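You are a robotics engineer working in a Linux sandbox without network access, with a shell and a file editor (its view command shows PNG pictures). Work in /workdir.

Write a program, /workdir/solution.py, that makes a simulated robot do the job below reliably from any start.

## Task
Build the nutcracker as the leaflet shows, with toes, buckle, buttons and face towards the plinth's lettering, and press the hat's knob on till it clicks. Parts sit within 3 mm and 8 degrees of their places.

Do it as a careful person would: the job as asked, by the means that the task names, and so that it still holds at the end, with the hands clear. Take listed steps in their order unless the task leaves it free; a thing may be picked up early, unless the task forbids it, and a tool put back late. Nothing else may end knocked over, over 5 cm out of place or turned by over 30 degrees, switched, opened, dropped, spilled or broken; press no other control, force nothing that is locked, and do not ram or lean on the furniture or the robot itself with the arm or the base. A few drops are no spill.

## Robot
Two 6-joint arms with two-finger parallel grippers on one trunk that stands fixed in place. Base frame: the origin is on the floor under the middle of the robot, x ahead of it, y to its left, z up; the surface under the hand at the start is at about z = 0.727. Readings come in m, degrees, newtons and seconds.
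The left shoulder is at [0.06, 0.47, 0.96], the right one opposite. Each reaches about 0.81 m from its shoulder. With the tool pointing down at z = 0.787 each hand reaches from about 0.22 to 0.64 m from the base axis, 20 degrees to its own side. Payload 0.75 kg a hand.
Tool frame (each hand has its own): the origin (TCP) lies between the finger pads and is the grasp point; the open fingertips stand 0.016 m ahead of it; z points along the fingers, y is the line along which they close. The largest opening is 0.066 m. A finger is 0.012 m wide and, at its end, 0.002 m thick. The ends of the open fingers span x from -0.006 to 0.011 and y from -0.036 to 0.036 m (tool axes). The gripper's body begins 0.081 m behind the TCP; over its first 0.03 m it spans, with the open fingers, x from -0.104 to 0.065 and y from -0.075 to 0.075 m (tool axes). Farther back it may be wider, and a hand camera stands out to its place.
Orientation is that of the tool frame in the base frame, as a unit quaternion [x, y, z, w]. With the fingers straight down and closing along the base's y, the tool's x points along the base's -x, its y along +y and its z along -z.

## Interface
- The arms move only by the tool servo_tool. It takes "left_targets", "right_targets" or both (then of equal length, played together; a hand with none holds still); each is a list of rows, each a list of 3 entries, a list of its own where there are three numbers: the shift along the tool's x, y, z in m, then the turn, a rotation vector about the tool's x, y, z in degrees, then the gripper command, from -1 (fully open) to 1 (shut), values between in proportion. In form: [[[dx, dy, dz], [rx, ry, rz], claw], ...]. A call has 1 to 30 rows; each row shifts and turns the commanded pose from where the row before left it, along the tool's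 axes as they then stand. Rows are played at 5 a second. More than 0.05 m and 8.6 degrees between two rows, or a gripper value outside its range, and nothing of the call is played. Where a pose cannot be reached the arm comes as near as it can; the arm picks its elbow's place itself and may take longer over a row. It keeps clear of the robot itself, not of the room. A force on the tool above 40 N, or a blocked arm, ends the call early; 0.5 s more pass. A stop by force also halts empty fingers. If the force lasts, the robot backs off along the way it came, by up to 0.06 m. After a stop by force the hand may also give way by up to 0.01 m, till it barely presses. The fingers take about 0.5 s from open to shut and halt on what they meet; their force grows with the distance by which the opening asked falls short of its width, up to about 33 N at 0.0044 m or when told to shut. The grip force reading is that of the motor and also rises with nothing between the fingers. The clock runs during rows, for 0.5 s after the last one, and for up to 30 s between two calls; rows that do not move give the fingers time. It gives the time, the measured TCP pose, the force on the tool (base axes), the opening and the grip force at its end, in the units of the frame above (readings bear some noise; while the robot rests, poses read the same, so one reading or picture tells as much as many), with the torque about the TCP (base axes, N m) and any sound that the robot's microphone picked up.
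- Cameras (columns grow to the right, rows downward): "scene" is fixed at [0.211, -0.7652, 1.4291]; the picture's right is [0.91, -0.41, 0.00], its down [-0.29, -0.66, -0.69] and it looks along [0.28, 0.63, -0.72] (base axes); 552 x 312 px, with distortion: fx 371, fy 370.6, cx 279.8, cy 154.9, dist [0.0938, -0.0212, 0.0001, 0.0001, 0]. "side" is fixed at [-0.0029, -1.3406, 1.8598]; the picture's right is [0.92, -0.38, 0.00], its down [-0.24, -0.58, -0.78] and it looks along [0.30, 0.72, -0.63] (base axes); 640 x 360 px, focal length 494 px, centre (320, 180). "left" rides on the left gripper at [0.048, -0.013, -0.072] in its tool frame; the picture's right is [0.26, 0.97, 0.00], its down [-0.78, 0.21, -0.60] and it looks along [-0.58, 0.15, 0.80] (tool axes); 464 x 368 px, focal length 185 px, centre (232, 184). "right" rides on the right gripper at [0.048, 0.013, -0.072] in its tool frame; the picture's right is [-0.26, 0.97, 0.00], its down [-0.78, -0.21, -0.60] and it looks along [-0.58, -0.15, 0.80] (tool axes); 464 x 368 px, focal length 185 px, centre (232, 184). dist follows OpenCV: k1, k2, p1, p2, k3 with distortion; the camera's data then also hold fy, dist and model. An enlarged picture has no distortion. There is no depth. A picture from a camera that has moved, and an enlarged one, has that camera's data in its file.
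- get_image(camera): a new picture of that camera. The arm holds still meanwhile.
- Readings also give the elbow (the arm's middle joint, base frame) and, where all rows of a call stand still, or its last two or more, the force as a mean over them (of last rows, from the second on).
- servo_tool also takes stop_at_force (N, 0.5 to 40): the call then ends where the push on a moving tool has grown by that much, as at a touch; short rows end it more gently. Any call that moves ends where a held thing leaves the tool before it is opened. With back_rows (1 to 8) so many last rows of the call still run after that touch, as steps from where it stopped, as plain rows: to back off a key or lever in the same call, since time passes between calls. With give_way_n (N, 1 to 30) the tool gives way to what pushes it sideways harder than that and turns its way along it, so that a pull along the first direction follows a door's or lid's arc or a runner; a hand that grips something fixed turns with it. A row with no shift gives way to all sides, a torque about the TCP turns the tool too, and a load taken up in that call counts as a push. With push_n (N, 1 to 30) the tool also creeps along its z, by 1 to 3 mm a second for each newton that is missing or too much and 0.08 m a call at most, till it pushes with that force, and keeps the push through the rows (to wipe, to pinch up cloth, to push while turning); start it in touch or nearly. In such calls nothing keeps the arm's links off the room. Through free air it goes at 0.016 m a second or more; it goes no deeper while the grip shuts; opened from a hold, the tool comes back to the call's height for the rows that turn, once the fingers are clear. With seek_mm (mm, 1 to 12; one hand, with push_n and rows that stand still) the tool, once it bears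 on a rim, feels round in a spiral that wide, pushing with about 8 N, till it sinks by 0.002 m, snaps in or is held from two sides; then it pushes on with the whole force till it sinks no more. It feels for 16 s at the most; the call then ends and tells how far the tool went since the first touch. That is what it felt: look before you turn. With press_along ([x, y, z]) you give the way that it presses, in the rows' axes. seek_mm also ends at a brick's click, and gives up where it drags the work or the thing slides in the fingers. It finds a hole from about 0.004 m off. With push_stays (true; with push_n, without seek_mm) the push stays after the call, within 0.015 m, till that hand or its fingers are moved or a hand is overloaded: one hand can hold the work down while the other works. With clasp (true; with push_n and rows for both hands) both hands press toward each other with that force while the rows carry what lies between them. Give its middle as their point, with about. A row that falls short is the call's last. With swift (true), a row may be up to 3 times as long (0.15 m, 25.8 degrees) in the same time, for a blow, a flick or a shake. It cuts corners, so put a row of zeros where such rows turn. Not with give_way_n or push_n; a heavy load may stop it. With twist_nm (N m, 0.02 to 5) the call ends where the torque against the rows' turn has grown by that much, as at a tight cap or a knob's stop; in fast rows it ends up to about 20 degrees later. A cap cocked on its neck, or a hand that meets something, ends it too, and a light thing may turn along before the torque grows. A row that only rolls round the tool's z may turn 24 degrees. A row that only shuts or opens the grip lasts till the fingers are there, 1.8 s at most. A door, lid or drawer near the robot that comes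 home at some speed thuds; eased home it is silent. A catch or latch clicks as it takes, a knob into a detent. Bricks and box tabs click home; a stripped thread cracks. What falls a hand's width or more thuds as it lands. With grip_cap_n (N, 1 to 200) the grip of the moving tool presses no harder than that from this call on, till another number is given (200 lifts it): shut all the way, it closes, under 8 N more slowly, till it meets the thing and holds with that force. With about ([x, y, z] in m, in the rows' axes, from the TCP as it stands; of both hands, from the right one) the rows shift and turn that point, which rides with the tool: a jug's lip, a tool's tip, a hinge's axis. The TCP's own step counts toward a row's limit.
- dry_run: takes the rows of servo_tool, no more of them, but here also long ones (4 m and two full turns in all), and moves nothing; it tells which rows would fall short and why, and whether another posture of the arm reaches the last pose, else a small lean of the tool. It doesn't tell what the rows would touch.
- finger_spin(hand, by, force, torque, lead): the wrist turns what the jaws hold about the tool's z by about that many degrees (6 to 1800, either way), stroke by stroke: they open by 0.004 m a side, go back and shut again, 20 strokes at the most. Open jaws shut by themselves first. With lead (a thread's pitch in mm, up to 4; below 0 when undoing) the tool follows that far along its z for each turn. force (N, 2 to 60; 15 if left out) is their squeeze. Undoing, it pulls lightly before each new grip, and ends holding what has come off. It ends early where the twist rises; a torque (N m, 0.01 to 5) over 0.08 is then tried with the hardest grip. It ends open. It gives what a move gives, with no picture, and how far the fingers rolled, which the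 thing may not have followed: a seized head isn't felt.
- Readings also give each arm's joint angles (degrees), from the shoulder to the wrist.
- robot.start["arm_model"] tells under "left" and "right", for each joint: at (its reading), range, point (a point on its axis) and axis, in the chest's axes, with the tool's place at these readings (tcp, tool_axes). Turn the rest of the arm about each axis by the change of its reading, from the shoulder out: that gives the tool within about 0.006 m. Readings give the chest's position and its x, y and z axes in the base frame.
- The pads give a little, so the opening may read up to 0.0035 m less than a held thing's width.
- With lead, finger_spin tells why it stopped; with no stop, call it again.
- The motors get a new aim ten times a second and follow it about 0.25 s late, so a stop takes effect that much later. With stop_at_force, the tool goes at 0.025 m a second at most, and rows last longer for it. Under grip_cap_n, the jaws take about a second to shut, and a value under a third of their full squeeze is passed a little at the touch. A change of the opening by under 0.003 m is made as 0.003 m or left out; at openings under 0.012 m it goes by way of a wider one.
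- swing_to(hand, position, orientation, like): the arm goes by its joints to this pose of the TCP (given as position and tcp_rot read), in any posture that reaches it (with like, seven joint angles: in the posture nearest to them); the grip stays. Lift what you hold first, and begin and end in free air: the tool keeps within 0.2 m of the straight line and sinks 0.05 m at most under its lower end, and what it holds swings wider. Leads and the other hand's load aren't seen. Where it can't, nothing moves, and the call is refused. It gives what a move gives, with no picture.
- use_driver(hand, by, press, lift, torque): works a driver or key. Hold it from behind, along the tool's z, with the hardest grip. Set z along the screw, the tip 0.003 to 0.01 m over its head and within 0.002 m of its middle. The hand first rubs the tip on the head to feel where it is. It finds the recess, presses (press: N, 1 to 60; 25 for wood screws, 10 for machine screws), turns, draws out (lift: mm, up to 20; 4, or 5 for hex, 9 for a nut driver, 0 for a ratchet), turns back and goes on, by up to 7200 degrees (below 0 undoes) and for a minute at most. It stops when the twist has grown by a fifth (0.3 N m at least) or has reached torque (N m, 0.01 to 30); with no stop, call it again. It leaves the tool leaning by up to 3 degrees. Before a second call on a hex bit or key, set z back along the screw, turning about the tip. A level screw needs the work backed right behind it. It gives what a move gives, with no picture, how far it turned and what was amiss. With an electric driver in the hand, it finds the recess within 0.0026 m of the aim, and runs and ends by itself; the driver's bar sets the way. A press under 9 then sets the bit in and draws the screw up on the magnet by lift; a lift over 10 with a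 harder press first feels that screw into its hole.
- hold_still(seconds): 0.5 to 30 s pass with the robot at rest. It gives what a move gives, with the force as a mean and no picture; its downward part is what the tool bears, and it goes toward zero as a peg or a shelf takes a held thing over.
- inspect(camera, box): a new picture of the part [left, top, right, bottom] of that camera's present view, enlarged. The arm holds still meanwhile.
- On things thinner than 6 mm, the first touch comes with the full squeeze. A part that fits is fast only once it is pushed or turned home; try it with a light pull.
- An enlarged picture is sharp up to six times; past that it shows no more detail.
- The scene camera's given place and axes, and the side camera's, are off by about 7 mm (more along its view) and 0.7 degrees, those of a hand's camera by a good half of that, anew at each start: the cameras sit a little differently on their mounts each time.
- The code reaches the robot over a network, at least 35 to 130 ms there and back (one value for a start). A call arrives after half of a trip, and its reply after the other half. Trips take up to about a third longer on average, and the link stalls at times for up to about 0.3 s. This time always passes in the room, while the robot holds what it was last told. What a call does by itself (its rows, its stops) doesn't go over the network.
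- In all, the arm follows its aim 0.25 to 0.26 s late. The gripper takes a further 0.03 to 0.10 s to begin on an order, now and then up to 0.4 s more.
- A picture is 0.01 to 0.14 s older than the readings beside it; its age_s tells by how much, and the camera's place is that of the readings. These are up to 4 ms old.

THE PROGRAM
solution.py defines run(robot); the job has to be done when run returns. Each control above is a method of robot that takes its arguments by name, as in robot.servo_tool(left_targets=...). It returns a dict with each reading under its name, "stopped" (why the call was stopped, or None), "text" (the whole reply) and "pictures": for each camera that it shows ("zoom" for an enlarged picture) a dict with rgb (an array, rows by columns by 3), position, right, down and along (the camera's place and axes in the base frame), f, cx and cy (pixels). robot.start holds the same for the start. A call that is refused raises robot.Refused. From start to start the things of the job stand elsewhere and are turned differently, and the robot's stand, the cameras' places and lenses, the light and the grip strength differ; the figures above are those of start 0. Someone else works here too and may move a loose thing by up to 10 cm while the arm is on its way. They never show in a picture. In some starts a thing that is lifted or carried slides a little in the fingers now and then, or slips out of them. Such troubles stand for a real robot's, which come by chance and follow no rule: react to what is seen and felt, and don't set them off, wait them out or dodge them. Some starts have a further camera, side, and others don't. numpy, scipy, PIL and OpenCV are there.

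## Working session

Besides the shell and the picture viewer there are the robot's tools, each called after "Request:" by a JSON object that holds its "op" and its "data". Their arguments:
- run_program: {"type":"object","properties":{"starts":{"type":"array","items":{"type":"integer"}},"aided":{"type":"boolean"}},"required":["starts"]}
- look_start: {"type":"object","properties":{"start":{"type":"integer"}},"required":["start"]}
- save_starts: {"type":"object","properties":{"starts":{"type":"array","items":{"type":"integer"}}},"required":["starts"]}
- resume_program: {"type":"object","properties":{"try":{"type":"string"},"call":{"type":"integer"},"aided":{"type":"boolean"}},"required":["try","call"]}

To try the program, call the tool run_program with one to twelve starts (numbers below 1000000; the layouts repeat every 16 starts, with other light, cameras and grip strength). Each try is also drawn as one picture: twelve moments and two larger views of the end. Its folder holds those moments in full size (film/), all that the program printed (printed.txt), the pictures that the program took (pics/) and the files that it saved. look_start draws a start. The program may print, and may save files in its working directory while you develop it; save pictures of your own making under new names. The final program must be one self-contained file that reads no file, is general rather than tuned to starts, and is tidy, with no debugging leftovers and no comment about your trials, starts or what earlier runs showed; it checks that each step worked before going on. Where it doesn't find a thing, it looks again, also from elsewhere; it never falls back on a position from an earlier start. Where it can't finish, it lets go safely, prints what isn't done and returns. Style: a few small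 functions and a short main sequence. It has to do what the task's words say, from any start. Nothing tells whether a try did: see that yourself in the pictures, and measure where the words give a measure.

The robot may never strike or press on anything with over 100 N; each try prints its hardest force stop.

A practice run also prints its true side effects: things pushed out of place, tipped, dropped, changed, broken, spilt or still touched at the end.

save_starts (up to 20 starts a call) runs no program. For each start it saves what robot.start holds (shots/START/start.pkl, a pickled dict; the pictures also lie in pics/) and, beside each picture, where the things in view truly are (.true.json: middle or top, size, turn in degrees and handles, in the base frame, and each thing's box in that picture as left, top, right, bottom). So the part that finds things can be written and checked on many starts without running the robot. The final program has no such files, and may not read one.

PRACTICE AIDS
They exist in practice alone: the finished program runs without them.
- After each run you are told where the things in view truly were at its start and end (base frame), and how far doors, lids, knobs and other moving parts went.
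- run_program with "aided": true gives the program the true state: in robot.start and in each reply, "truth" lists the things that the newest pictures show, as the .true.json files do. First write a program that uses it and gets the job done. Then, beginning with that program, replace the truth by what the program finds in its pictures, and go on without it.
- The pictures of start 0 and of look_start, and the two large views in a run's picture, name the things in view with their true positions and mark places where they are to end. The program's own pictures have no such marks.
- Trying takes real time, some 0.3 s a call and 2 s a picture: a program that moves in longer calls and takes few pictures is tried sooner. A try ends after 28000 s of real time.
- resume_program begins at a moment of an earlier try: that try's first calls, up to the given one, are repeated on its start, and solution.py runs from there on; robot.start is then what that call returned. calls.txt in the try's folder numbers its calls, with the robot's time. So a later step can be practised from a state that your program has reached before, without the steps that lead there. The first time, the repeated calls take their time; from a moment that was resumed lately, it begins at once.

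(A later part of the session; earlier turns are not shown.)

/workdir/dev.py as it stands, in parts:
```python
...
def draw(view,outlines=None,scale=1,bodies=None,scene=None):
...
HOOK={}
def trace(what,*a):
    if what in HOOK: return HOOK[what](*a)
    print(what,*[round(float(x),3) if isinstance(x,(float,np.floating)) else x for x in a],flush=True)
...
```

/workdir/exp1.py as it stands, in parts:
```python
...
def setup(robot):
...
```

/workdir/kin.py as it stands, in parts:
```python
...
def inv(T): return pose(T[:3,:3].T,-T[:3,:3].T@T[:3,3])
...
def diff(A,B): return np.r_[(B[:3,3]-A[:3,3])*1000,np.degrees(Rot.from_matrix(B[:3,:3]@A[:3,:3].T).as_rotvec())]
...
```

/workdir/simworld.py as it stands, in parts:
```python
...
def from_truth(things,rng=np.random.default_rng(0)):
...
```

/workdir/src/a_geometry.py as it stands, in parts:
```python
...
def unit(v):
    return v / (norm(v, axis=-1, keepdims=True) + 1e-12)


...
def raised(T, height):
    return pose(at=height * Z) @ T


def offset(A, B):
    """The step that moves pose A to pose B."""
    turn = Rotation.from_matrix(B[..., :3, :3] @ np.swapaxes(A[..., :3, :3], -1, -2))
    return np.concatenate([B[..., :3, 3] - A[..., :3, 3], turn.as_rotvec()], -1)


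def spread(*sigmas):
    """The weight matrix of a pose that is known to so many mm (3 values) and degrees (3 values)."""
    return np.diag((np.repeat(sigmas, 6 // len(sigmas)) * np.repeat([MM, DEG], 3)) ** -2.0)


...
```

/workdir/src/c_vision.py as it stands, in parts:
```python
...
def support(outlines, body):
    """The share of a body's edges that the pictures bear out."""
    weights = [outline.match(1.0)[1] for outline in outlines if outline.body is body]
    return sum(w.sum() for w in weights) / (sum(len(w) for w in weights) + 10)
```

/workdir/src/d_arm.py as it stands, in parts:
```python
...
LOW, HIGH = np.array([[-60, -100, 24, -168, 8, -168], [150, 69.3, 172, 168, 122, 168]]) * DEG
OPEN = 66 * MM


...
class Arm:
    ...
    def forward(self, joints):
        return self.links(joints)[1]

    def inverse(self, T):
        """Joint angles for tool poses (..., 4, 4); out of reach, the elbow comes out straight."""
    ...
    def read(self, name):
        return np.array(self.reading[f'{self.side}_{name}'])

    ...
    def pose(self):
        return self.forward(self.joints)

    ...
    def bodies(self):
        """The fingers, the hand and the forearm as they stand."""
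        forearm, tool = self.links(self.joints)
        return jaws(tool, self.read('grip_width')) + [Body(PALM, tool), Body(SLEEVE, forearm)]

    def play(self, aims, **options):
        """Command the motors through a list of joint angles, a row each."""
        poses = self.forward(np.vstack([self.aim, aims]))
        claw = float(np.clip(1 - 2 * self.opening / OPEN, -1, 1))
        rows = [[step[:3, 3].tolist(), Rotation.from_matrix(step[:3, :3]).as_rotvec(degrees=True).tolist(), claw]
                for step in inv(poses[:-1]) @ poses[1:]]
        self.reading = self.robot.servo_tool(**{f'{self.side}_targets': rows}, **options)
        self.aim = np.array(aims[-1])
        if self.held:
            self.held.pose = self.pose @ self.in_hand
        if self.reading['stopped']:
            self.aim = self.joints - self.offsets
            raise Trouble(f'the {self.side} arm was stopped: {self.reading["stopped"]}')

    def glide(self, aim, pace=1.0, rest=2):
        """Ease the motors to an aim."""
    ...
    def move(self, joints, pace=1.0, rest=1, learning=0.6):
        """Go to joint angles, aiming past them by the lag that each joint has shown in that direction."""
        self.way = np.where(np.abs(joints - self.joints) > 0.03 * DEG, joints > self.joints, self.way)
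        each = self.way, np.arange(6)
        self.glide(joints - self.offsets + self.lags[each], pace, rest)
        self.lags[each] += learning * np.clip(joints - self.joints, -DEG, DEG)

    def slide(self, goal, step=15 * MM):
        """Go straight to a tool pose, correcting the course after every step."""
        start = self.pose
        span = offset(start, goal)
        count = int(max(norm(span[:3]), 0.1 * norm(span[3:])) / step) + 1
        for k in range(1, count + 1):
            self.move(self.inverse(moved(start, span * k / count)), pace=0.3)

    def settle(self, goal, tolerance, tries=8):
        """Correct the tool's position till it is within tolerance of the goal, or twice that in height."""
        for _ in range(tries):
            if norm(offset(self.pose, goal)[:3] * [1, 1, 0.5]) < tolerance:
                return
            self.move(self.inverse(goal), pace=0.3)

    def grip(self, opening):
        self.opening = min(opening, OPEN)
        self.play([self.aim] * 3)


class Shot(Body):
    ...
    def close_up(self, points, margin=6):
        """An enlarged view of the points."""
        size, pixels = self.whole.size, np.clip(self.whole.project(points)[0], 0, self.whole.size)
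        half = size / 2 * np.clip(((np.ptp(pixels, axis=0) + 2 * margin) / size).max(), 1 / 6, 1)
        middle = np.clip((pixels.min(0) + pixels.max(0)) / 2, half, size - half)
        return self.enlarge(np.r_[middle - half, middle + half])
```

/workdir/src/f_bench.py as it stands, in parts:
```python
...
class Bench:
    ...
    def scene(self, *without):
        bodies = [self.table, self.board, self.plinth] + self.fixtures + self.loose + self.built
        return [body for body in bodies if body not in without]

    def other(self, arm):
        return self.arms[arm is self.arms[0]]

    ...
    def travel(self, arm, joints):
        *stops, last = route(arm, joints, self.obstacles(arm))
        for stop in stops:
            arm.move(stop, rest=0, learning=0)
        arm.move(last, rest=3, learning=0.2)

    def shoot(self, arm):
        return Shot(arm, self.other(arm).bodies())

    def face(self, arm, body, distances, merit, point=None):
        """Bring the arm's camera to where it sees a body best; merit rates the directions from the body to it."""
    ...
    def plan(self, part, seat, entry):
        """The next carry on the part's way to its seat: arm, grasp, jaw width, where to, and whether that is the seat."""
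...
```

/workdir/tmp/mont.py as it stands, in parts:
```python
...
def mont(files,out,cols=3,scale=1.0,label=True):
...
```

```bash
cd /workdir && cat src/e_planning.py src/f_bench.py dev.py exp1.py simworld.py
```

```text
# ---------------------------------------------------------------- planning

PARK = np.array([0, -35, 100, 0, 95, 0]) * DEG
RAISES = np.array([[0, s, e, 0, 0, 0] for s, e in ((0, 0), (-7, 0), (-20, 0), (-15, 22), (-35, 20), (-55, 45))]) * DEG
TURNS = spin(Z, np.arange(0, 360, 10) * DEG)
BACK, LIFT, HOVER, GAP = 50 * MM, 40 * MM, 20 * MM, 10 * MM
DEPTHS = {8: 0, 3.5: 0.6, -4: 10}  # mm that the fingertips go past a part's axis, and the cost of that
RANDOM = np.random.default_rng(0)


def slack(joints):
    """How far the joints are from their nearest limit."""
    return np.minimum(joints - LOW, HIGH - joints).min(-1)


def route(arm, goal, obstacles):
    """Joint angles to pass through on a short way to the goal that keeps well clear of the obstacles."""
    start = arm.joints
    least = min(0, *clearance(arm.balls(np.array([start, goal]), arm.opening), obstacles)) - MM
    above = [*(start + RAISES[1:]), *(goal + RAISES[1:]), PARK]
    strays = [end + RANDOM.normal(0, 15 * DEG, 6) for end in (start, goal) for _ in range(7)]
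    for stops, margin in (([], 25 * MM), (above, least), (above + strays, least)):
        nodes = np.array([start, goal] + [np.clip(stop, LOW, HIGH) for stop in stops])
        pairs = np.triu_indices(len(nodes), 1)
        balls = arm.balls(np.linspace(nodes[pairs[0]], nodes[pairs[1]], 30), arm.opening)
        steps = norm(np.gradient(balls[..., ::9, :3], axis=0), axis=-1).max(-1)
        gaps = clearance(balls, obstacles, 45 * MM)
        costs, narrowest = np.zeros((2, len(nodes), len(nodes)))
        costs[pairs] = 0.1 + (steps * (1 + 300 * np.exp((steps / 2 - gaps) / (5 * MM)))).sum(0)
        narrowest[pairs] = narrowest[pairs[::-1]] = gaps.min(0)
        following, path = dijkstra(costs, False, 1, True)[1], [0]
        while path[-1] != 1:
            path.append(following[path[-1]])
        if narrowest[path[:-1], path[1:]].min() > margin:
            return nodes[path[1:]]
    raise Trouble(f'no free way for the {arm.side} arm')


def viewpoints(arm, point, distances, obstacles):
    """Postures from which the arm's camera faces a point, with the camera's position in each."""
    tools = np.tile(np.eye(4), (6000, 1, 1))
    tools[:, :3, :3] = Rotation.random(len(tools), RANDOM).as_matrix()
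    in_tool = arm.mount[:3, 3] + RANDOM.uniform(*distances, (len(tools), 1)) * [-0.25, 0, 0.97]
    tools[:, :3, 3] = point - (tools[:, :3, :3] @ in_tool[..., None])[..., 0]
    joints = arm.inverse(tools)
    joints = joints[(slack(joints) > 0) & (np.abs(joints[:, 3]) < 110 * DEG)]
    joints = joints[clearance(arm.balls(joints, arm.opening), obstacles, 40 * MM) > 35 * MM]
    return joints, (arm.forward(joints) @ arm.mount)[:, :3, 3]


@functools.cache
def grasps(kind):
    """Tool poses in a part's frame (by turn about its axis and by style), their jaw widths and their costs."""
    height, wide, narrow = np.array(WAISTS[kind]) * MM
    leans = [spin(Y, np.pi - lean * DEG) for lean in range(0, 151, 10)]
    hands = [spin(Z, roll) @ pose(at=(-3.7 * MM, 0, (depth - 16) * MM)) for roll in (0, np.pi) for depth in DEPTHS]
    length = SHAPES[kind].corners[:, 2].max()
    holds = [raised(lean, height) for lean in leans] + [raised(spin(X, np.pi / 2), length / 2)]
    poses = TURNS[:, None] @ np.array([hold @ hand for hold in holds for hand in hands])
    across, along, endwise = np.moveaxis(np.abs(poses[..., :3, 1]), -1, 0)
    widths = 2 * np.hypot(wide * across, narrow * along) + length * endwise
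    costs = (np.resize(list(DEPTHS.values()), poses.shape[1]) + 0.25 * np.arccos(-poses[..., 2, 2]) ** 2 + 3 * endwise
             + (wide > narrow) * (2 * along + 1.5) * across)
    part = [Body(SHAPES[kind], pose())]
    closed = clearance(carried(poses, finger_balls(widths)), part) > -1.5 * MM
    entering = clearance(carried(np.array([poses @ pose(at=-Z * BACK * k) for k in (0.15, 0.3, 0.5, 0.75)]),
                                 finger_balls(widths + GAP)), part).min(0) > MM
    return poses, widths, np.where(closed & entering & (widths < OPEN - 6 * MM), costs, np.inf)


def grasp_costs(arm, kind, T, lift, obstacles):
    """What it costs the arm to take or leave a part at the pose T with each of its grasps."""
    (poses, widths, own), shares = grasps(kind), (0, 0.15, 0.35, 0.6, 1)
    joints = arm.inverse(np.array([T @ poses @ pose(at=-Z * BACK * k) for k in shares]
                                  + [raised(T, lift * k) @ poses for k in shares]))
    usable = np.isfinite(own) & (slack(joints).min(0) > 0) & (np.ptp(joints, axis=0).max(-1) < 70 * DEG)
    opening = np.array([np.minimum(widths + GAP, OPEN)] * 5 + [widths] * 5)
    usable[usable] = clearance(arm.balls(joints[0, usable], widths[usable]), obstacles, 2 * MM) > MM
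    gaps = clearance(arm.balls(joints[:, usable], opening[:, usable]), obstacles, 12 * MM).min(0)
    costs = np.full(own.shape, np.inf)
    costs[usable] = np.where(gaps > MM, (5 * MM / gaps) ** 2, np.inf) + 2 * np.exp(-slack(joints[:, usable]).min(0) / (8 * DEG))
    return costs + own / 2


def stations(arms, kind, T, any_turn, lift, obstacles):
    """The pose T, or all its turns about the part's axis, each with its costs by arm and grasp."""
    costs = np.array([grasp_costs(arm, kind, T, lift, obstacles) for arm in arms])
    return [(T @ turn, np.roll(costs, -k, 1)) for k, turn in enumerate(TURNS if any_turn else TURNS[:1])]


def cheapest_carry(start, goals, rests):
    """Of the ways from the costs start to a goal, by way of up to two rests: the cost and the first carry."""
    places = goals + rests
    costs = np.array([costs.ravel() for _, costs in places], np.float32)
    onward = np.r_[np.zeros(len(goals)), np.full(len(rests), np.inf)].astype(np.float32)
    for _ in range(2):
        onward[len(goals):] = 2 + (costs[len(goals):] + (costs + onward[:, None]).min(0)).min(1)
    total = costs + onward[:, None] + start.ravel().astype(np.float32)
    place, choice = np.unravel_index(total.argmin(), total.shape)
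    return total[place, choice], np.unravel_index(choice, start.shape), places[place][0], place < len(goals)


# ---------------------------------------------------------------- the bench and what is known of it

TABLE = slab('table', (0, 1200), (-1200, 1200), (-60, -12))
STAND = Body(Shape(1000, ('none', block((-200, 179), (-700, 700), (700, 836))),
                   *[disc('none', 85, 836, 1000, at=(60, 470 * s)) for s in SIDES]), pose())
BY_JOINTS = spread(0.3, 0.06)


class Bench:
    """The two arms and the things before them."""

    def __init__(self, robot):
        self.arms = [Arm(robot, side) for side in ('left', 'right')]
        self.plinth, self.board = Body(PLINTH, pose(), 'plinth'), Body(BOARD, pose(), 'board')
        self.fixtures, self.loose, self.built, self.fixes = [STAND], [], [], []
        self.mounts = {arm: (arm.given_mount, spread(4, 0.4)) for arm in self.arms}

    @property
    def table(self):
        return Body(TABLE, pose(at=self.plinth.pose[2, 3] * Z))

    def scene(self, *without):
        bodies = [self.table, self.board, self.plinth] + self.fixtures + self.loose + self.built
        return [body for body in bodies if body not in without]

    def other(self, arm):
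        return self.arms[arm is self.arms[0]]

    def obstacles(self, arm):
        return self.scene(arm.held) + self.other(arm).bodies()

    def travel(self, arm, joints):
        *stops, last = route(arm, joints, self.obstacles(arm))
        for stop in stops:
            arm.move(stop, rest=0, learning=0)
        arm.move(last, rest=3, learning=0.2)

    def shoot(self, arm):
        return Shot(arm, self.other(arm).bodies())

    def face(self, arm, body, distances, merit, point=None):
        """Bring the arm's camera to where it sees a body best; merit rates the directions from the body to it."""
        point = body.middle if point is None else point
        joints, eyes = viewpoints(arm, point, distances, self.obstacles(arm))
        if not len(joints):
            raise Trouble(f'the {arm.side} camera cannot face the {body.name}')
        around = [thing for thing in self.obstacles(arm) if clearance(np.r_[point, 0][None], [thing]) > 4 * MM and thing is not body]
        hidden = np.mean([cast(around, point + shift, eyes - point)[0] > 1 for shift in np.r_[np.eye(3), -np.eye(3)] * 4 * MM], 0)
        rating = merit(unit(eyes - point)) - 2 * hidden - 2 * norm(eyes - point, axis=1) - 0.08 * norm(joints - arm.joints, axis=1)
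        self.travel(arm, joints[rating.argmax()])
        return self.shoot(arm)

    def take_fix(self, shot, views, reach):
        """Measure where a camera is from how it sees the plinth, and note that for the calibration."""
        outlines, covariance = fit(views, [self.plinth], [self.plinth], {shot: (shot.pose, spread(15, 3))}, reach)
        if support(outlines, self.plinth) > 0.5:
            weight = np.linalg.cholesky(inv(covariance + inv(BY_JOINTS))).T
            self.fixes.append((shot.arm, shot.motors, inv(self.plinth.pose) @ shot.pose, weight))

    def calibrate(self):
        """Find the plinth's pose, the joints' offsets and the cameras' mounts that explain all the fixes."""
        start = self.plinth.pose, [(arm.offsets, arm.mount) for arm in self.arms]

        def misses(change):
            self.plinth.pose, found = moved(start[0], np.r_[change[:3], 0, 0, change[3]]), [change[:4]]
            for arm, (offsets, mount), own in zip(self.arms, start[1], change[4:].reshape(2, 12)):
                arm.offsets, arm.mount = offsets + own[:6], moved(mount, own[6:])
                likely, weight = self.mounts[arm]
                found += [arm.offsets / DEG / (1, 0.5, 0.5, 3, 2, 3), offset(likely, arm.mount) @ np.linalg.cholesky(weight)]
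                fixes = [fix[1:] for fix in self.fixes if fix[0] is arm]
                if fixes:
                    motors, seen, weights = map(np.array, zip(*fixes))
                    errors = offset(arm.forward(motors + arm.offsets) @ arm.mount, self.plinth.pose @ seen)
                    found += list((weights @ errors[..., None])[..., 0])
            return np.concatenate(found)

        misses(least_squares(misses, np.zeros(28), loss='soft_l1', f_scale=2, x_scale=0.01, max_nfev=25).x)

    def measure_mount(self, arm, shots):
        """Measure where a camera sits on its hand from how it sees the fingers."""
        eye = Body(None, arm.mount)
        for reach in np.array([2, 0.8, 0.4]) * MM:
            outlines = []
            for shot in shots:
                view, hand = copy.copy(shot.whole), jaws(pose(), shot.width)
                view.eye = eye
                outlines += outlines_of([view], hand[:2], hand, reach)
            solve(outlines, {eye: (arm.mount, spread(2, 0.3))}, reach * np.geomspace(1, 0.3, 5))
        self.mounts[arm] = eye.pose, spread(0.15, 0.15, 0.3, 0.15, 0.15, 0.1)

    def free_spots(self, part, count):
        """Places on the board, far apart, where a part can be put down."""
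        spots = apply(self.board.pose, np.array(block(range(-290, 291, 10), range(-110, 111, 10), (0,))) * MM)
        room = clearance(np.c_[spots + 10 * MM * Z, np.zeros(len(spots))][:, None], self.scene(part)[2:], 0.1)
        spots = spots[room > min(part.shape.radius + 30 * MM, 0.9 * room.max())]
        chosen = [spots[norm(spots[:, :2] - (0.3, 0), axis=1).argmin()]]
        while len(chosen) < count:
            chosen.append(spots[norm(spots[:, None] - chosen, axis=2).min(1).argmax()])
        return chosen

    def plan(self, part, seat, entry):
        """The next carry on the part's way to its seat: arm, grasp, jaw width, where to, and whether that is the seat."""
        def options(T, any_turn, lift=LIFT):
            return stations(self.arms, part.name, T, any_turn, lift, self.scene(part))

        start, round_part = options(part.pose, False)[0][1], part.name not in KEYED
        goals, rests = options(seat, round_part, entry + HOVER), []
        best = cheapest_carry(start, goals, rests)
        if best[0] > 5:
            rests += [rest for spot in self.free_spots(part, 10) for rest in options(pose(at=spot), True)]
            best = cheapest_carry(start, goals, rests)
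        if best[0] > 14 and abs(part.pose[2, 2]) < 0.3:
            lying = pose(at=-np.r_[part.middle[:2], part.corners[:, 2].min()]) @ part.pose
            rests += [rest for spot in self.free_spots(part, 5) for turn in TURNS[::4]
                      for rest in options(pose(at=spot) @ turn @ lying, round_part)]
            best = cheapest_carry(start, goals, rests)
        cost, (arm, *grasp), place, home = best
        if not np.isfinite(cost):
            raise Trouble(f'no grasp takes the {part.name} to its place')
        poses, widths, _ = grasps(part.name)
        trace('plan', part.name, cost, arm, grasp, home)  #DEV
        return self.arms[arm], poses[tuple(grasp)], widths[tuple(grasp)], place, home
import pickle,sys,glob,time,os
os.environ['OPENBLAS_NUM_THREADS']='1'
sys.path.insert(0,'/workdir/tmp')
from mont import mont
import kin
for f in sorted(glob.glob('/workdir/src/[a-y]_*.py')): exec(compile(open(f).read(),f,'exec'))
def draw(view,outlines=None,scale=1,bodies=None,scene=None):
    im=cv2.resize(view.rgb,None,fx=scale,fy=scale,interpolation=cv2.INTER_CUBIC)
    if outlines is None: outlines=outlines_of([view],bodies,scene or bodies,0.0005)
    for o in outlines:
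        if o.view is view:
            px=view.project(apply(o.body.pose,o.points))[0]; w=o.match(1.0)[1]
            for p,k in zip(px,w):
                cv2.circle(im,tuple((((p+.5)*scale-.5)*16).astype(int).tolist()),10,(0,255,0) if k>0.3 else (255,0,255),-1,cv2.LINE_AA,4)
    return im
def tpose(t):
    return pose(Z*t['yaw']*DEG,[*t['centre'][:2],t['foot_top_z'][0]])
from scipy.spatial import cKDTree
def psolve(outlines,priors,widths,makers,params,psig=3.0,free=None):
    """makers: {body: fn(params)->Shape}"""
    names=[k for k in params if free is None or k in free]
    cache={}
    def dshape(fn):
        if fn not in cache:
            class Spy(dict):
                used=set()
                def __getitem__(s,k): s.used.add(k); return dict.__getitem__(s,k)
            sp=Spy(params); sp.used=set(); S=fn(sp); d={}
            for k in names:
                if k in sp.used:
                    S2=fn({**params,k:params[k]+0.003}); dist,j=cKDTree(np.c_[S2.points,1e-3*(S2.left+S2.right)]).query(np.c_[S.points,1e-3*(S.left+S.right)])
                    d[k]=(S2.points[j]-S.points)/0.003*(dist<2e-5)[:,None]
            cache[fn]=d
        return cache[fn]
    slot={b:np.arange(6*i,6*i+6) for i,b in enumerate(priors)}; n0=6*len(slot); N=n0+len(names); tot=np.zeros(len(names))
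    for width in widths:
        H=np.zeros((N,N));g=np.zeros(N)
        for b,(T,W) in priors.items(): H[np.ix_(slot[b],slot[b])]=W; g[slot[b]]=W@offset(b.pose,T)
        H[n0:,n0:]=np.eye(len(names))/psig**2; g[n0:]=-tot/psig**2
        for o in outlines:
            px=max(0.8,width*o.scale); miss,w,world,slope=o.match(px); J=[];I=[]
            for b,sg in ((o.body,1),(o.view.eye,-1)):
                if b in slot: J.append(sg*np.c_[slope,np.cross(world-b.pose[:3,3],slope)]); I+=list(slot[b])
            if o.body in makers:
                for k,d in dshape(makers[o.body]).items(): J.append(((slope@o.body.pose[:3,:3])*d[o.index]).sum(1)[:,None]); I.append(n0+names.index(k))
            if not J: continue
            J=np.hstack(J); A=J.T*w/px**2; H[np.ix_(I,I)]+=A@J; g[I]+=A@miss
        st=np.linalg.solve(H,g); tot+=st[n0:]
        for b in priors: b.pose=moved(b.pose,st[slot[b]])
        for o in outlines:
            if o.body in makers:
                for k,d in dshape(makers[o.body]).items(): o.points=o.points+d[o.index]*st[n0+names.index(k)]
    for k,t in zip(names,tot): params[k]+=t
    S={fn:fn(params) for fn in set(makers.values())}
    for b,fn in makers.items(): b.shape=S[fn]
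    return dict(zip(names,np.sqrt(np.diag(inv(H))[n0:])))
HOOK={}
def trace(what,*a):
    if what in HOOK: return HOOK[what](*a)
    print(what,*[round(float(x),3) if isinstance(x,(float,np.floating)) else x for x in a],flush=True)
def style(name,cost,arm,grasp,home): s=int(grasp[1]); return f'{name}:{"LR"[arm]}{s//6*10 if s<96 else "END"}{"f"*(s//3%2)}{["","s","X"][s%3]}({cost:.1f})'
HOOK['plan']=lambda *a:print('plan',style(*a),'home' if a[-1] else 'rest',flush=True)
import sys; sys.path.insert(0,'/workdir')
from simworld import *
SURVEY=np.array([[5,-20,115,10,48,-25],[22,20,70,-12,58,20],[52,22,68,15,62,-30],[50,-15,110,-20,45,35]])*DEG
def sweep_fix(b,shot,views,reach):
    shot.pose=shot.expected
    if not shot.whole.shows(b.plinth.corners).mean()>0.9: return
    shot.pose[:3,3]-=sweep([shot.whole],[b.plinth],[b.plinth],grid(reach,max(reach/12,MM),shot.pose[:3,:2].T),max(reach/12,MM))
    fit([shot.whole],[b.plinth],[b.plinth],{shot:(shot.expected,spread(10,3))},min(reach,8*MM))
    n=len(b.fixes); b.take_fix(shot,views,2*MM); e=kin.diff(shot.expected,shot.pose); b.calibrate(); print(shot.arm.side,len(b.fixes)>n,e,kin.diff(shot.expected,b.plinth.pose@b.fixes[-1][2]) if b.fixes else '')
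def setup(robot):
    b=Bench(robot); loose,b.plinth,b.board=from_truth(robot.start['truth']); shots=[]; T0=b.plinth.pose
    for a in b.arms: a.move(PARK,learning=0)
    for a in b.arms:
        for q in SURVEY:
            a.move(q,rest=3,learning=0.2); s=b.shoot(a); w,h=s.whole.size
            s.views=[s.enlarge([x*w,y*h,(x+.5)*w,(y+.5)*h]) for x in (0,.5) for y in (0,.5)]; shots.append(s)
        a.move(PARK,learning=0)
    for s in shots[::-1]: sweep_fix(b,s,s.views,40*MM)
    b.fixtures.append(Body(slab('none',(100,1000),(-1000,1000),(0,830)),pose())); b.fixtures.append(Body(slab('none',(660,1000),(-1000,1000),(0,1010)),pose()))
    extra=[]
    for a in b.arms:
        done=[unit(s.pose[:3,3]-b.plinth.middle) for s in shots if s.arm is a]; own=[]
        for k in range(6):
            a.opening=(66,50,33,17,25,40)[k]*MM
            s=b.face(a,b.plinth,(0.2,0.3),lambda d:2*norm(d[:,None]-done,axis=2).min(1)+RANDOM.uniform(0,.5,len(d))); done.append(unit(s.pose[:3,3]-b.plinth.middle))
            s.views=[s.close_up(b.plinth.corners,12)]; sweep_fix(b,s,s.views,12*MM); own.append(s)
        b.measure_mount(a,own); print('mount',kin.diff(a.given_mount,a.mount),kin.diff(a.mount,b.mounts[a][0])); b.calibrate(); a.opening=OPEN; b.travel(a,PARK); extra+=own
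    del b.fixtures[1:]
    print('plinth',kin.diff(T0,b.plinth.pose),[np.degrees(a.offsets) for a in b.arms],'res',np.std([kin.diff(a.forward(m+a.offsets)@a.mount,b.plinth.pose@s) for a,m,s,_ in b.fixes],0))
    for s in shots+extra: s.pose=s.expected
    b.loose=loose
    return b,shots,extra
def save(b,name,*more):
    r=b.arms[0].robot
    for a in b.arms: a.robot=None
    pickle.dump((b,*more),open(name,'wb'))
    for a in b.arms: a.robot=r
def run(robot):
    t=time.process_time(); b,shots,extra=setup(robot); save(b,'state.pkl',shots,extra); print('cpu',time.process_time()-t)
from dev import *
class Fake:
    def __init__(s,st): s.start=pickle.load(open(f'/workdir/shots/{st}/start.pkl','rb'))
def from_truth(things,rng=np.random.default_rng(0)):
    B=[]
    for t in things:
        n=t['name'].split()[-1]
        if n in SHAPES:
            S=SHAPES[n]; T=tpose(t)@pose(at=-S.middle*[1,1,0])
            if t['tilt']>60:
                T=pose(Z*rng.uniform(0,6.28),t['centre'])@spin(Y,np.pi/2)@spin(Z,np.pi*rng.integers(2))@pose(at=-S.middle)
            elif t['tilt']: T=pose(Z*t['yaw']*DEG,t['centre'])@pose(at=-S.middle); T=moved(T,np.r_[0,0,0.004,0,0.4,0])
            B.append(Body(S,T,n))
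        elif n=='plinth': pl=Body(PLINTH,tpose(t),n)
        elif n=='board': bo=Body(BOARD,tpose(t)@pose(at=Z*.012),n)
    return B,pl,bo
```

View /workdir/start0/pics/000_scene.png

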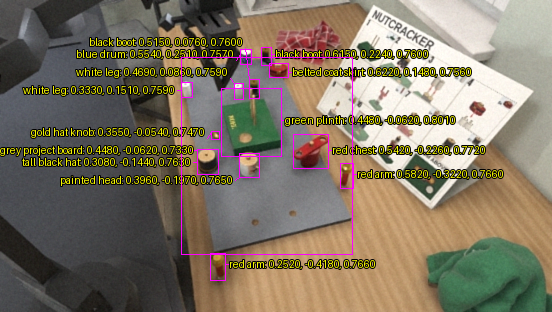

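```bash
cd /workdir; ls tmp runs; cat py; cat tmp/mont.py; grep -n "def diff" -A6 kin.py
```

```text
runs:
002_start2
003_start0
004_start0
005_start0
006_start0
008_start0
008_start14
008_start9
009_start0
010_start0
011_start0
012_start0
012_start6
013_start0

tmp:
__pycache__
a.png
arm.pkl
b.png
ba.pkl
ba.py
ba2.py
c.png
fing.py
mont.py
mounts.pkl
o1.txt
o2.txt
p1.py
p2.py
s1.py
sc0.png
sc1.png
t1.py
t2.py
t3.py
t4.py
t5.py
t6.py
t7.py
t8.py
t9.py
tr.py
truths.txt
v1.py
#!/bin/bash
OPENBLAS_NUM_THREADS=1 PYTHONPATH=$PYTHONPATH:/workdir exec python3 "$@"
import sys
from PIL import Image, ImageDraw
def mont(files,out,cols=3,scale=1.0,label=True):
    ims=[Image.open(f).convert('RGB') if isinstance(f,str) else Image.fromarray(f) for f in files]
    ims=[i.resize((int(i.width*scale),int(i.height*scale)),Image.LANCZOS) for i in ims]
    w=max(i.width for i in ims);h=max(i.height for i in ims)
    W=Image.new('RGB',(w*cols,h*((len(ims)+cols-1)//cols)))
    for j,i in enumerate(ims):
        W.paste(i,((j%cols)*w,(j//cols)*h))
        if label and isinstance(files[j],str): ImageDraw.Draw(W).text(((j%cols)*w+3,(j//cols)*h+3),files[j].split('/')[-1][:-4],fill=(255,255,0))
    W.save(out)
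if __name__=='__main__':
    mont(sys.argv[4:],sys.argv[1],int(sys.argv[2]),float(sys.argv[3]))
20:def diff(A,B): return np.r_[(B[:3,3]-A[:3,3])*1000,np.degrees(Rot.from_matrix(B[:3,:3]@A[:3,:3].T).as_rotvec())]
21-np.set_printoptions(precision=2,suppress=True,linewidth=200)
22-def ik(side,T,near=None):
23-    s=1 if side=='left' else -1
24-    W=T[:3,3]-0.1997*T[:3,2]-[0.06,0.47*s,0.96]
25-    a=np.arctan2(W[1],W[0]); r=np.hypot(W[0],W[1]); d=np.hypot(r,W[2]); L=np.hypot(0.05955,0.3); o=np.arctan2(0.05955,0.3)
26-    c=(L*L+d*d-0.09)/(2*L*d)
```

```bash
cd /workdir && python3 - <<'E'
s=open('exp1.py').read()
s=s.replace("[[5,-20,115,10,48,-25],[22,20,70,-12,58,20],[52,22,68,15,62,-30],[50,-15,110,-20,45,35]]","[[5,-20,125,15,35,155],[-5,15,80,10,115,-5],[20,10,80,-15,100,-80],[55,25,65,-20,60,-140],[45,-10,120,-35,40,-130]]")
open('exp1.py','w').write(s)
E
cat solution.py
```

```text
import sys; sys.path.insert(0,'/workdir')
from exp1 import run
```

Request:
{"op": "run_program", "data": {"starts": [0,5], "aided": true}}

```text
start 0: the program ran to its end; ended at 204 s after 119 calls; force stops 0; side effects: none; picture: runs/014_start0/film.png
truly, at the start (base frame, m): green plinth middle [0.448, -0.062, 0.801], turned -98.0 degrees; black boot middle [0.615, 0.224, 0.76], turned 9.0 degrees; white leg middle [0.469, 0.086, 0.759], turned -98.0 degrees; black boot middle [0.515, 0.076, 0.76], turned -3.0 degrees; white leg middle [0.333, 0.151, 0.759], turned -113.0 degrees; belted coat skirt middle [0.622, 0.148, 0.756], turned -21.0 degrees; red chest middle [0.542, -0.226, 0.772], turned -164.0 degrees; red arm middle [0.252, -0.418, 0.766], turned -154.0 degrees; red arm middle [0.582, -0.322, 0.766], turned 20.0 degrees; painted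 head middle [0.396, -0.197, 0.765], turned 39.0 degrees; tall black hat middle [0.308, -0.144, 0.763], turned 136.0 degrees; blue drum middle [0.554, 0.251, 0.757], turned -44.0 degrees; gold hat knob middle [0.355, -0.054, 0.747], turned -75.0 degrees; grey project board middle [0.448, -0.062, 0.733], turned -98.0 degrees
truly, at the end (base frame, m): green plinth middle [0.448, -0.062, 0.801], turned -98.0 degrees; black boot middle [0.615, 0.224, 0.76], turned 9.0 degrees; white leg middle [0.469, 0.086, 0.759], turned -98.0 degrees; black boot middle [0.515, 0.076, 0.76], turned -3.0 degrees; white leg middle [0.333, 0.151, 0.759], turned -113.0 degrees; belted coat skirt middle [0.622, 0.148, 0.756], turned -21.0 degrees; red chest middle [0.542, -0.226, 0.772], turned -164.0 degrees; red arm middle [0.252, -0.418, 0.766], turned -154.0 degrees; red arm middle [0.582, -0.322, 0.766], turned 20.0 degrees; painted head middle [0.396, -0.197, 0.765], turned 39.0 degrees; tall black hat middle [0.308, -0.144, 0.763], turned 136.0 degrees; blue drum middle [0.554, 0.251, 0.757], turned -44.0 degrees; gold hat knob middle [0.355, -0.054, 0.747], turned -75.0 degrees
right True [-4.01  6.98  8.27 -2.65 -1.49  1.89] [-0.  0.  0. -0. -0. -0.]
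right True [ 1.24 -0.22  2.19  0.1   0.23  0.26] [ 0.43 -0.06  0.1   0.02  0.08 -0.02]
right True [ 8.24 -2.01  0.22 -0.38  0.07 -0.07] [ 0.31 -0.07 -0.55  0.03  0.02  0.02]
right True [ 2.85 -2.19  1.01 -0.03 -0.11 -0.27] [ 0.66 -0.36  0.03  0.04  0.03  0.04]
left True [ 0.5   1.15 -5.43 -2.52  0.07  1.84] [-0.02  0.02 -0.07 -0.01 -0.01  0.  ]
left True [-0.75 -1.9   2.93  0.4   0.01  0.01] [ 0.   -1.19  0.57  0.23 -0.02 -0.  ]
left True [-4.53 -1.53 -3.25 -0.73 -0.19 -0.09] [-0.17 -0.14 -1.72 -0.11 -0.05 -0.03]
left True [-5.59 -2.52 -6.18  0.17  0.47 -0.04] [ 0.11 -0.23 -0.23  0.02  0.02  0.02]
left True [-0.74  0.03 -1.18 -0.03 -0.16 -0.06] [-0.4   0.06 -0.63 -0.02 -0.09 -0.05]
left True [ 0.01  0.19 -0.01  0.04  0.12 -0.03] [ 0.04  0.01 -0.01  0.02  0.04  0.  ]
left True [ 0.95 -0.52 -0.22 -0.03  0.16 -0.11] [ 0.25 -0.08 -0.17 -0.04  0.05 -0.02]
left True [-1.72  0.94 -1.46 -0.33 -0.36  0.06] [-1.22  0.77 -1.09 -0.28 -0.25  0.01]
left True [-0.89 -0.23 -0.65  0.06 -0.17 -0.05] [-0.62 -0.18 -0.46  0.05 -0.15 -0.04]
mount [-0.42 -2.4   0.49  0.68 -0.23 -0.02] [-0.39 -0.03 -0.29  0.03  0.07  0.16]
right True [-0.36  1.44 -1.98 -0.31 -0.02 -0.08] [ 0.24  0.42 -0.49 -0.13 -0.04 -0.01]
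right True [ 0.3   1.27 -1.44 -0.29 -0.19 -0.16] [ 0.02  0.81 -0.91 -0.18 -0.19 -0.1 ]
right True [-0.28  0.15 -0.52 -0.19 -0.04 -0.14] [-0.09  0.17 -0.37 -0.12 -0.04 -0.08]
right True [-0.23  0.29  0.81 -0.04 -0.09 -0.09] [-0.09  0.17  0.48 -0.04 -0.05 -0.05]
right True [ 0.    0.6   1.32 -0.15 -0.05 -0.  ] [ 0.09  0.35  1.04 -0.13 -0.04 -0.  ]
right True [-0.48 -0.29 -0.69 -0.15 -0.17 -0.08] [-0.33 -0.22 -0.42 -0.12 -0.14 -0.04]
mount [ 2.92 -2.31 -7.01 -0.24  0.12 -0.  ] [ 0.03  0.19  0.21 -0.18 -0.05 -0.05]
plinth [ 1.31 -3.33 -0.47  0.    0.   -0.32] [array([ 0.15,  0.02,  0.01,  0.37, -1.37,  3.  ]), array([ 0.15,  0.12, -0.01, -1.75,  0.25, -1.63])] res [0.59 0.62 0.92 0.14 0.11 0.07]
cpu 5.276165038

start 5: the program ran to its end; ended at 195 s after 117 calls; force stops 0; side effects: none; picture: runs/014_start5/film.png
truly, at the start (base frame, m): green plinth middle [0.471, -0.029, 0.802], turned -122.0 degrees; black boot middle [0.589, 0.09, 0.761], turned -115.0 degrees; white leg middle [0.513, 0.115, 0.76], turned -36.0 degrees; black boot middle [0.408, 0.124, 0.761], turned -178.0 degrees; white leg middle [0.481, 0.321, 0.739], turned -126.0 degrees; belted coat skirt middle [0.692, 0.092, 0.757], turned 11.0 degrees; red chest middle [0.437, -0.191, 0.773], turned -122.0 degrees; red arm middle [0.26, -0.345, 0.767], turned -152.0 degrees; red arm middle [0.391, -0.39, 0.767], turned 71.0 degrees; painted head middle [0.573, -0.252, 0.747], turned 62.0 degrees; tall black hat middle [0.284, -0.103, 0.764], turned -167.0 degrees; blue drum middle [0.662, 0.28, 0.744], turned -36.0 degrees; gold hat knob middle [0.361, -0.025, 0.748], turned 43.0 degrees; grey project board middle [0.471, -0.029, 0.734], turned -122.0 degrees
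truly, at the end (base frame, m): green plinth middle [0.471, -0.029, 0.802], turned -122.0 degrees; black boot middle [0.589, 0.09, 0.761], turned -115.0 degrees; white leg middle [0.513, 0.115, 0.76], turned -36.0 degrees; black boot middle [0.408, 0.124, 0.761], turned -178.0 degrees; white leg middle [0.481, 0.321, 0.739], turned -126.0 degrees; belted coat skirt middle [0.692, 0.092, 0.757], turned 11.0 degrees; red chest middle [0.437, -0.191, 0.773], turned -122.0 degrees; red arm middle [0.26, -0.345, 0.767], turned -152.0 degrees; red arm middle [0.391, -0.39, 0.767], turned 71.0 degrees; painted head middle [0.573, -0.252, 0.747], turned 62.0 degrees; tall black hat middle [0.284, -0.103, 0.764], turned -167.0 degrees; blue drum middle [0.662, 0.28, 0.744], turned -36.0 degrees; gold hat knob middle [0.361, -0.025, 0.748], turned 43.0 degrees
right True [ 1.56  2.4  -2.43 -1.82 -1.02 -0.15] [-0.  0.  0. -0. -0. -0.]
right True [-6.41  1.76  0.43 -0.2   0.06 -0.33] [-0.24  0.13  0.07 -0.   -0.05 -0.01]
right True [ 0.19  3.81  2.46 -0.67 -0.37 -0.09] [ 0.18  0.38  0.81 -0.1  -0.04  0.07]
right True [-0.53  0.01  1.61 -0.06 -0.48 -0.47] [-0.39  0.68  0.81 -0.06 -0.1  -0.05]
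left True [  1.94   0.9  -10.41  -0.62   1.19   0.98] [-0.01  0.03 -0.07 -0.01 -0.   -0.  ]
left True [-0.23  0.5   2.3  -0.01  0.26 -0.09] [ 0.3   0.12  0.1  -0.    0.08  0.01]
left True [-2.54 -5.22  3.44  0.09  0.02  0.05] [-1.15 -1.    2.62  0.24 -0.03  0.1 ]
left True [-0.52 -0.05  1.58 -0.13  0.06  0.03] [-0.28 -0.23  0.93  0.04  0.03  0.06]
left True [-1.59 -2.24 -2.64 -0.13 -0.31 -0.19] [ 0.29 -0.14 -0.64  0.   -0.07 -0.05]
left True [ 0.59  1.38 -0.69  0.03  0.14 -0.1 ] [ 0.47  0.36 -0.24 -0.01  0.05 -0.07]
left True [ 0.67 -0.24 -0.2   0.07 -0.01 -0.03] [ 0.4  -0.08 -0.18  0.04 -0.02 -0.03]
left True [-0.18 -0.5   0.17  0.07  0.04 -0.14] [-0.04 -0.1   0.15  0.05  0.   -0.07]
left True [-0.63 -0.87 -0.57  0.1  -0.09  0.12] [-0.43 -0.6  -0.46  0.06 -0.08  0.08]
left True [ 0.06 -0.07 -0.69 -0.04 -0.1   0.11] [ 0.05 -0.07 -0.56 -0.03 -0.08  0.1 ]
mount [-6.06 -0.93  2.64 -0.11 -0.12  0.01] [-0.13  0.03  0.3   0.34 -0.04 -0.24]
right True [-0.45  1.03 -1.46 -0.48 -0.06 -0.29] [ 0.    0.35 -0.28 -0.19 -0.05 -0.04]
right True [ 0.11  1.37 -0.21 -0.16 -0.14 -0.14] [ 0.01  0.82 -0.18 -0.11 -0.11 -0.1 ]
right True [-0.04  0.53  0.82 -0.04 -0.15 -0.32] [-0.23  0.33  0.47 -0.03 -0.12 -0.2 ]
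right True [-0.4   0.41  0.2  -0.27 -0.09 -0.24] [-0.31  0.29  0.12 -0.19 -0.06 -0.17]
right True [-0.01  0.54  0.02 -0.11 -0.14 -0.06] [ 0.01  0.35  0.02 -0.09 -0.1  -0.04]
right True [-0.29  1.2   0.98 -0.2  -0.12 -0.17] [-0.13  0.92  0.73 -0.18 -0.09 -0.13]
mount [-1.75 -1.21  0.8   0.09  0.19  0.03] [ 0.15  0.42 -0.21 -0.04 -0.05 -0.07]
plinth [-3.77 -3.32 -0.77  0.    0.   -0.06] [array([-0.2 , -0.01,  0.17,  1.06,  0.68,  0.61]), array([ 0.52, -0.01,  0.42, -2.71,  1.07,  1.39])] res [0.86 0.77 0.77 0.1  0.09 0.1 ]
cpu 5.481867449
```

```bash
cd /workdir && cat > tmp/v2.py <<'E'
from simworld import *
b,shots,extra=pickle.load(open(sys.argv[1]+'/state.pkl','rb'))
mont([s.whole.rgb for s in shots],'tmp/a.png',4,0.8)
E
./py tmp/v2.py runs/014_start5; ls -la runs/014_start5/state.pkl; df -h /workdir | tail -1; du -sh runs
```

```text
-rw-r--r-- 1 agent agent 79398345 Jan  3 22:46 runs/014_start5/state.pkl
/dev/vda        252G  2.3G   79G   3% /
808M	runs
```

View /workdir/tmp/a.png

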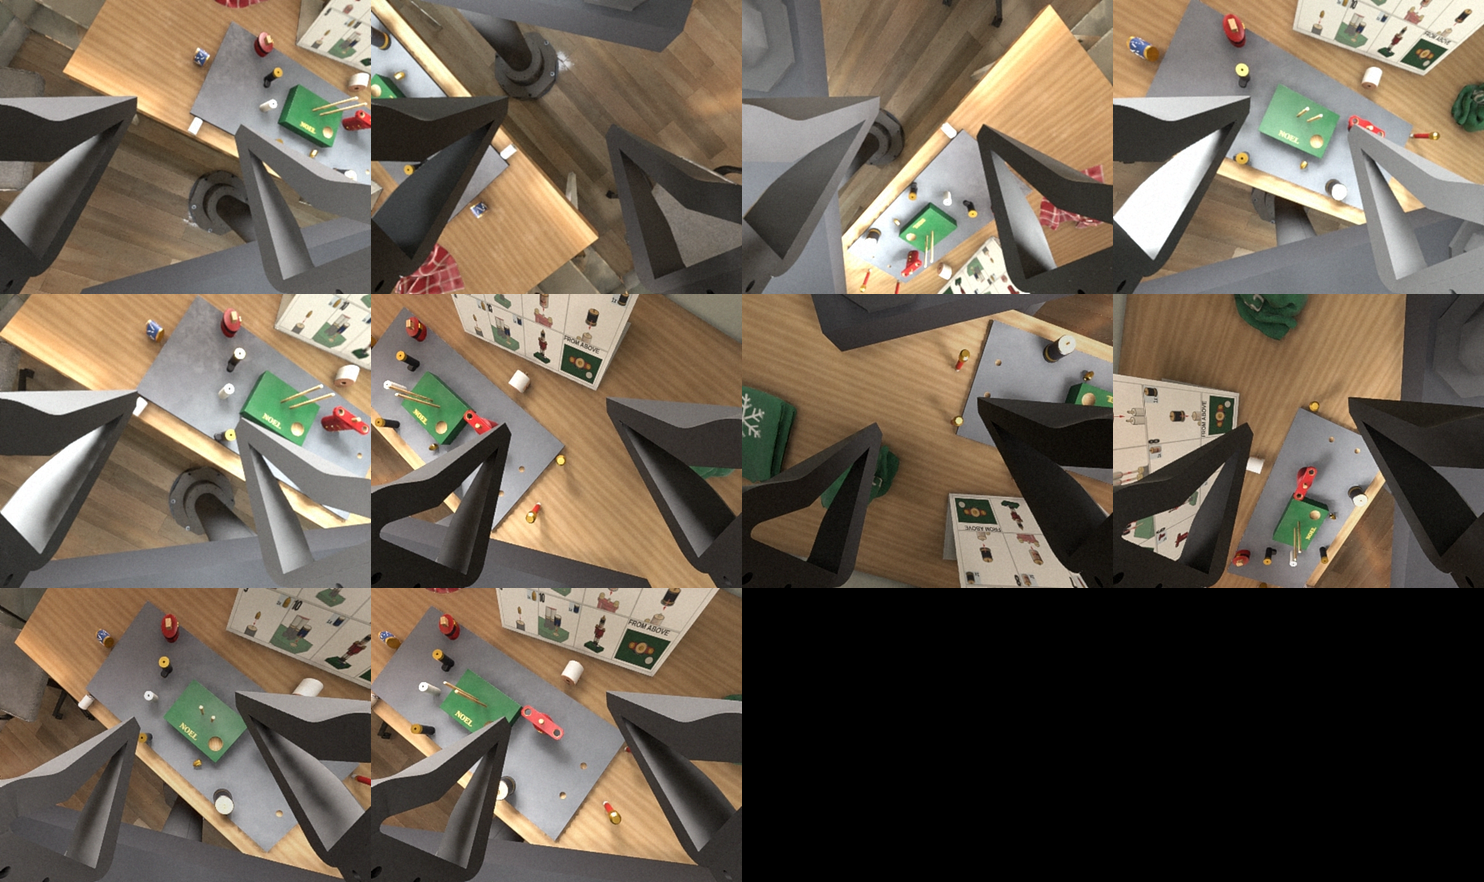

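```bash
cd /workdir && cat > src/g_handling.py <<'E'


# ---------------------------------------------------------------- taking, fitting and putting down

RESTING = spread(10, 10, 1, 2, 2, 20)
NEAR_PLINTH = spread(1, 0.2)


def in_frame(T, weight):
    """A weight matrix that is given along the axes of T, in the base's axes."""
    R = np.kron(np.eye(2), T[:3, :3])
    return R @ weight @ R.T


def observe(bench, arms, bodies, priors, reach):
    """Fit bodies to new close-ups from the arms' cameras; gives the share of the first body's edges that is borne out."""
    shots = [bench.shoot(arm) for arm in arms]
    views = [shot.close_up(np.vstack([body.corners for body in bodies])) for shot in shots]
    if len(bodies) > 1:
        views += [shot.close_up(bodies[0].corners, 15) for shot in shots]
        priors = priors | {shot: (shot.pose, NEAR_PLINTH) for shot in shots}
    before = [body.pose for body in priors]  #DEV
    outlines, covariance = fit(views, bodies, bench.scene(), priors, reach)
    trace('observe', views, outlines, bodies, priors, before, covariance)  #DEV
    return support(outlines, bodies[0])


def pick(bench, arm, part, grasp, width):
    arm.opening = min(width + GAP, OPEN)
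    bench.travel(arm, arm.inverse(part.pose @ grasp @ pose(at=-BACK * Z)))
    observe(bench, [arm], [part], {part: (part.pose, RESTING)}, 6 * MM)
    arm.slide(part.pose @ grasp @ pose(at=-BACK * Z))
    arm.slide(part.pose @ grasp)
    observe(bench, [arm], [part], {part: (part.pose, RESTING)}, 2 * MM)
    arm.settle(part.pose @ grasp, MM)
    arm.held, arm.in_hand = part, inv(arm.pose) @ part.pose
    arm.grip(width)
    trace('grip', width, arm.read('grip_width'), arm.read('grasp_force'))  #DEV
    arm.slide(raised(arm.pose, LIFT))
    observe(bench, [arm], [part], {part: (part.pose, in_frame(arm.pose, spread(2, 5)))}, 3 * MM)
    arm.in_hand = inv(arm.pose) @ part.pose


def watch(bench, arm, base, point):
    """Bring the other arm's camera to see a point from the side, across the line of sight of this arm's."""
    own = unit(((arm.pose @ arm.mount)[:3, 3] - point) * [1, 1, 0])
    bench.face(bench.other(arm), base, (0.16, 0.3), lambda to: -(to @ own) ** 2 - 2 * (to[:, 2] - 0.35) ** 2, point)


def sight(bench, arm, base, reach):
    part = arm.held
    observe(bench, [arm, bench.other(arm)], [part, base], {part: (part.pose, spread(2, 3))}, reach)
    arm.in_hand = inv(arm.pose) @ part.pose


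def release(bench, arm):
    arm.held = None
    arm.grip(arm.opening + GAP)
    arm.slide(arm.pose @ pose(at=-BACK * Z))
E
python3 - <<'E'
s=open('/workdir/src/d_arm.py').read()
s=s.replace("claw = float(np.clip(1 - 2 * self.opening / OPEN, -1, 1))","claw = 1.0 if self.held else float(np.clip(1 - 2 * self.opening / OPEN, -1, 1))")
s=s.replace('''    def grip(self, opening):''','''    def strain(self, force):
        """How far the motors have to aim past the joints for the tool to push with a force."""
        jacobian = offset(self.pose, self.forward(self.joints + 1e-4 * np.eye(6)))[:, :3] / 1e-4
        return jacobian @ force / STIFFNESS

    def grip(self, opening):''')
s=s.replace("OPEN = 66 * MM\n","STIFFNESS = np.array([35, 55, 55, 20, 50, 20])  # N m / rad\nOPEN = 66 * MM\n")
open('/workdir/src/d_arm.py','w').write(s)
E
cat >> dev.py <<'E'
NOBS=[0]
def _observe(views,outlines,bodies,priors,before,cov):
    NOBS[0]+=1
    print(f'obs{NOBS[0]}',[f'{b.name}:{support(outlines,b):.2f}' for b in bodies],*[kin.diff(T,b.pose) for T,b in zip(before,priors)],'sd',np.sqrt(np.diag(cov)[:3])*1000,flush=True)
    mont([draw(v,outlines) for v in views],f'obs{NOBS[0]:03d}.jpg',2 if len(views)>1 else 1,1)
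HOOK['observe']=_observe
E
cat > exp2.py <<'E'
from exp1 import *
LOG=[]
def note(a,what,seat):
    J=offset(a.pose,a.forward(a.joints+1e-4*np.eye(6)))/1e-4
    LOG.append((what,a.side,a.aim-(a.joints-a.offsets),J@np.r_[a.read('wrist_force'),a.read('torque')]))
    print(what,kin.diff(seat,a.held.pose),'F',a.read('wrist_force'),flush=True)
def run(robot):
    b,shots,extra=setup(robot)
    T0=from_truth(robot.start['truth'])[1].pose
    for p in b.loose+[b.board]: p.pose=b.plinth.pose@inv(T0)@p.pose
    kind,base,at,entry=STEPS[0]; entry*=MM; base=b.plinth
    part=[p for p in b.loose if p.name==kind][1]; seat=base.pose@pose(at=np.array(at)*MM)
    a,grasp,width,place,home=b.plan(part,seat,entry)
    pick(b,a,part,grasp,width); print('inhand',kin.diff(inv(grasp),a.in_hand))
    tool=lambda h,d=(0,0):pose(at=[*d,h])@place@inv(a.in_hand)
    b.travel(a,a.inverse(tool(entry+HOVER)))
    watch(b,a,base,raised(place,entry)[:3,3])
    sight(b,a,base,3*MM); a.settle(tool(entry+4*MM),0.5*MM); sight(b,a,base,1.5*MM)
    top=raised(place,entry)
    for d in [(0,0),(1,0),(0,1),(-1,0),(0,-1),(2,0),(0,2),(-2,0),(0,-2),(3,0),(0,3),(0,0)]:
        d=np.array(d)*MM; print('try',d*1000)
        a.settle(tool(entry+3*MM,d),0.4*MM); note(a,' hover',top); lags=a.lags.copy()
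        a.move(a.inverse(tool(entry-3*MM,d)),pace=0.3,learning=0); note(a,' down ',top)
        aim=a.aim
        for f in (1,2,4):
            if a.held.pose[2,3]<top[2,3]-3*MM: break
            a.glide(aim+a.strain(-f*Z),0.3,3); note(a,f' push{f}',top)
        a.glide(aim); a.move(a.inverse(raised(a.pose,top[2,3]+6*MM-a.held.pose[2,3])),pace=.3,learning=0)
    sight(b,a,base,1.5*MM); a.settle(tool(entry+3*MM),0.4*MM)
    for h in np.linspace(entry-5*MM,-3*MM,10): a.move(a.inverse(tool(h)),pace=0.3,learning=0); note(a,' slide',place)
    aim=a.aim
    for f in (2,4,8,12): a.glide(aim+a.strain(-f*Z),0.3,3); note(a,f' push{f}',place)
    a.glide(aim); sight(b,a,base,1.5*MM); note(a,' end',place)
    release(b,a)
    observe(b,[a,b.other(a)],[part,base],{part:(place,spread(2,3))},2*MM)
    pickle.dump(LOG,open('log.pkl','wb'))
E
sed -i 's/print(shot.arm.side,len.*$/pass/' exp1.py
echo "import sys; sys.path.insert(0,'/workdir')
from exp2 import run" > solution.py; ./py -c "import exp2"
```

```text
(no output)
```

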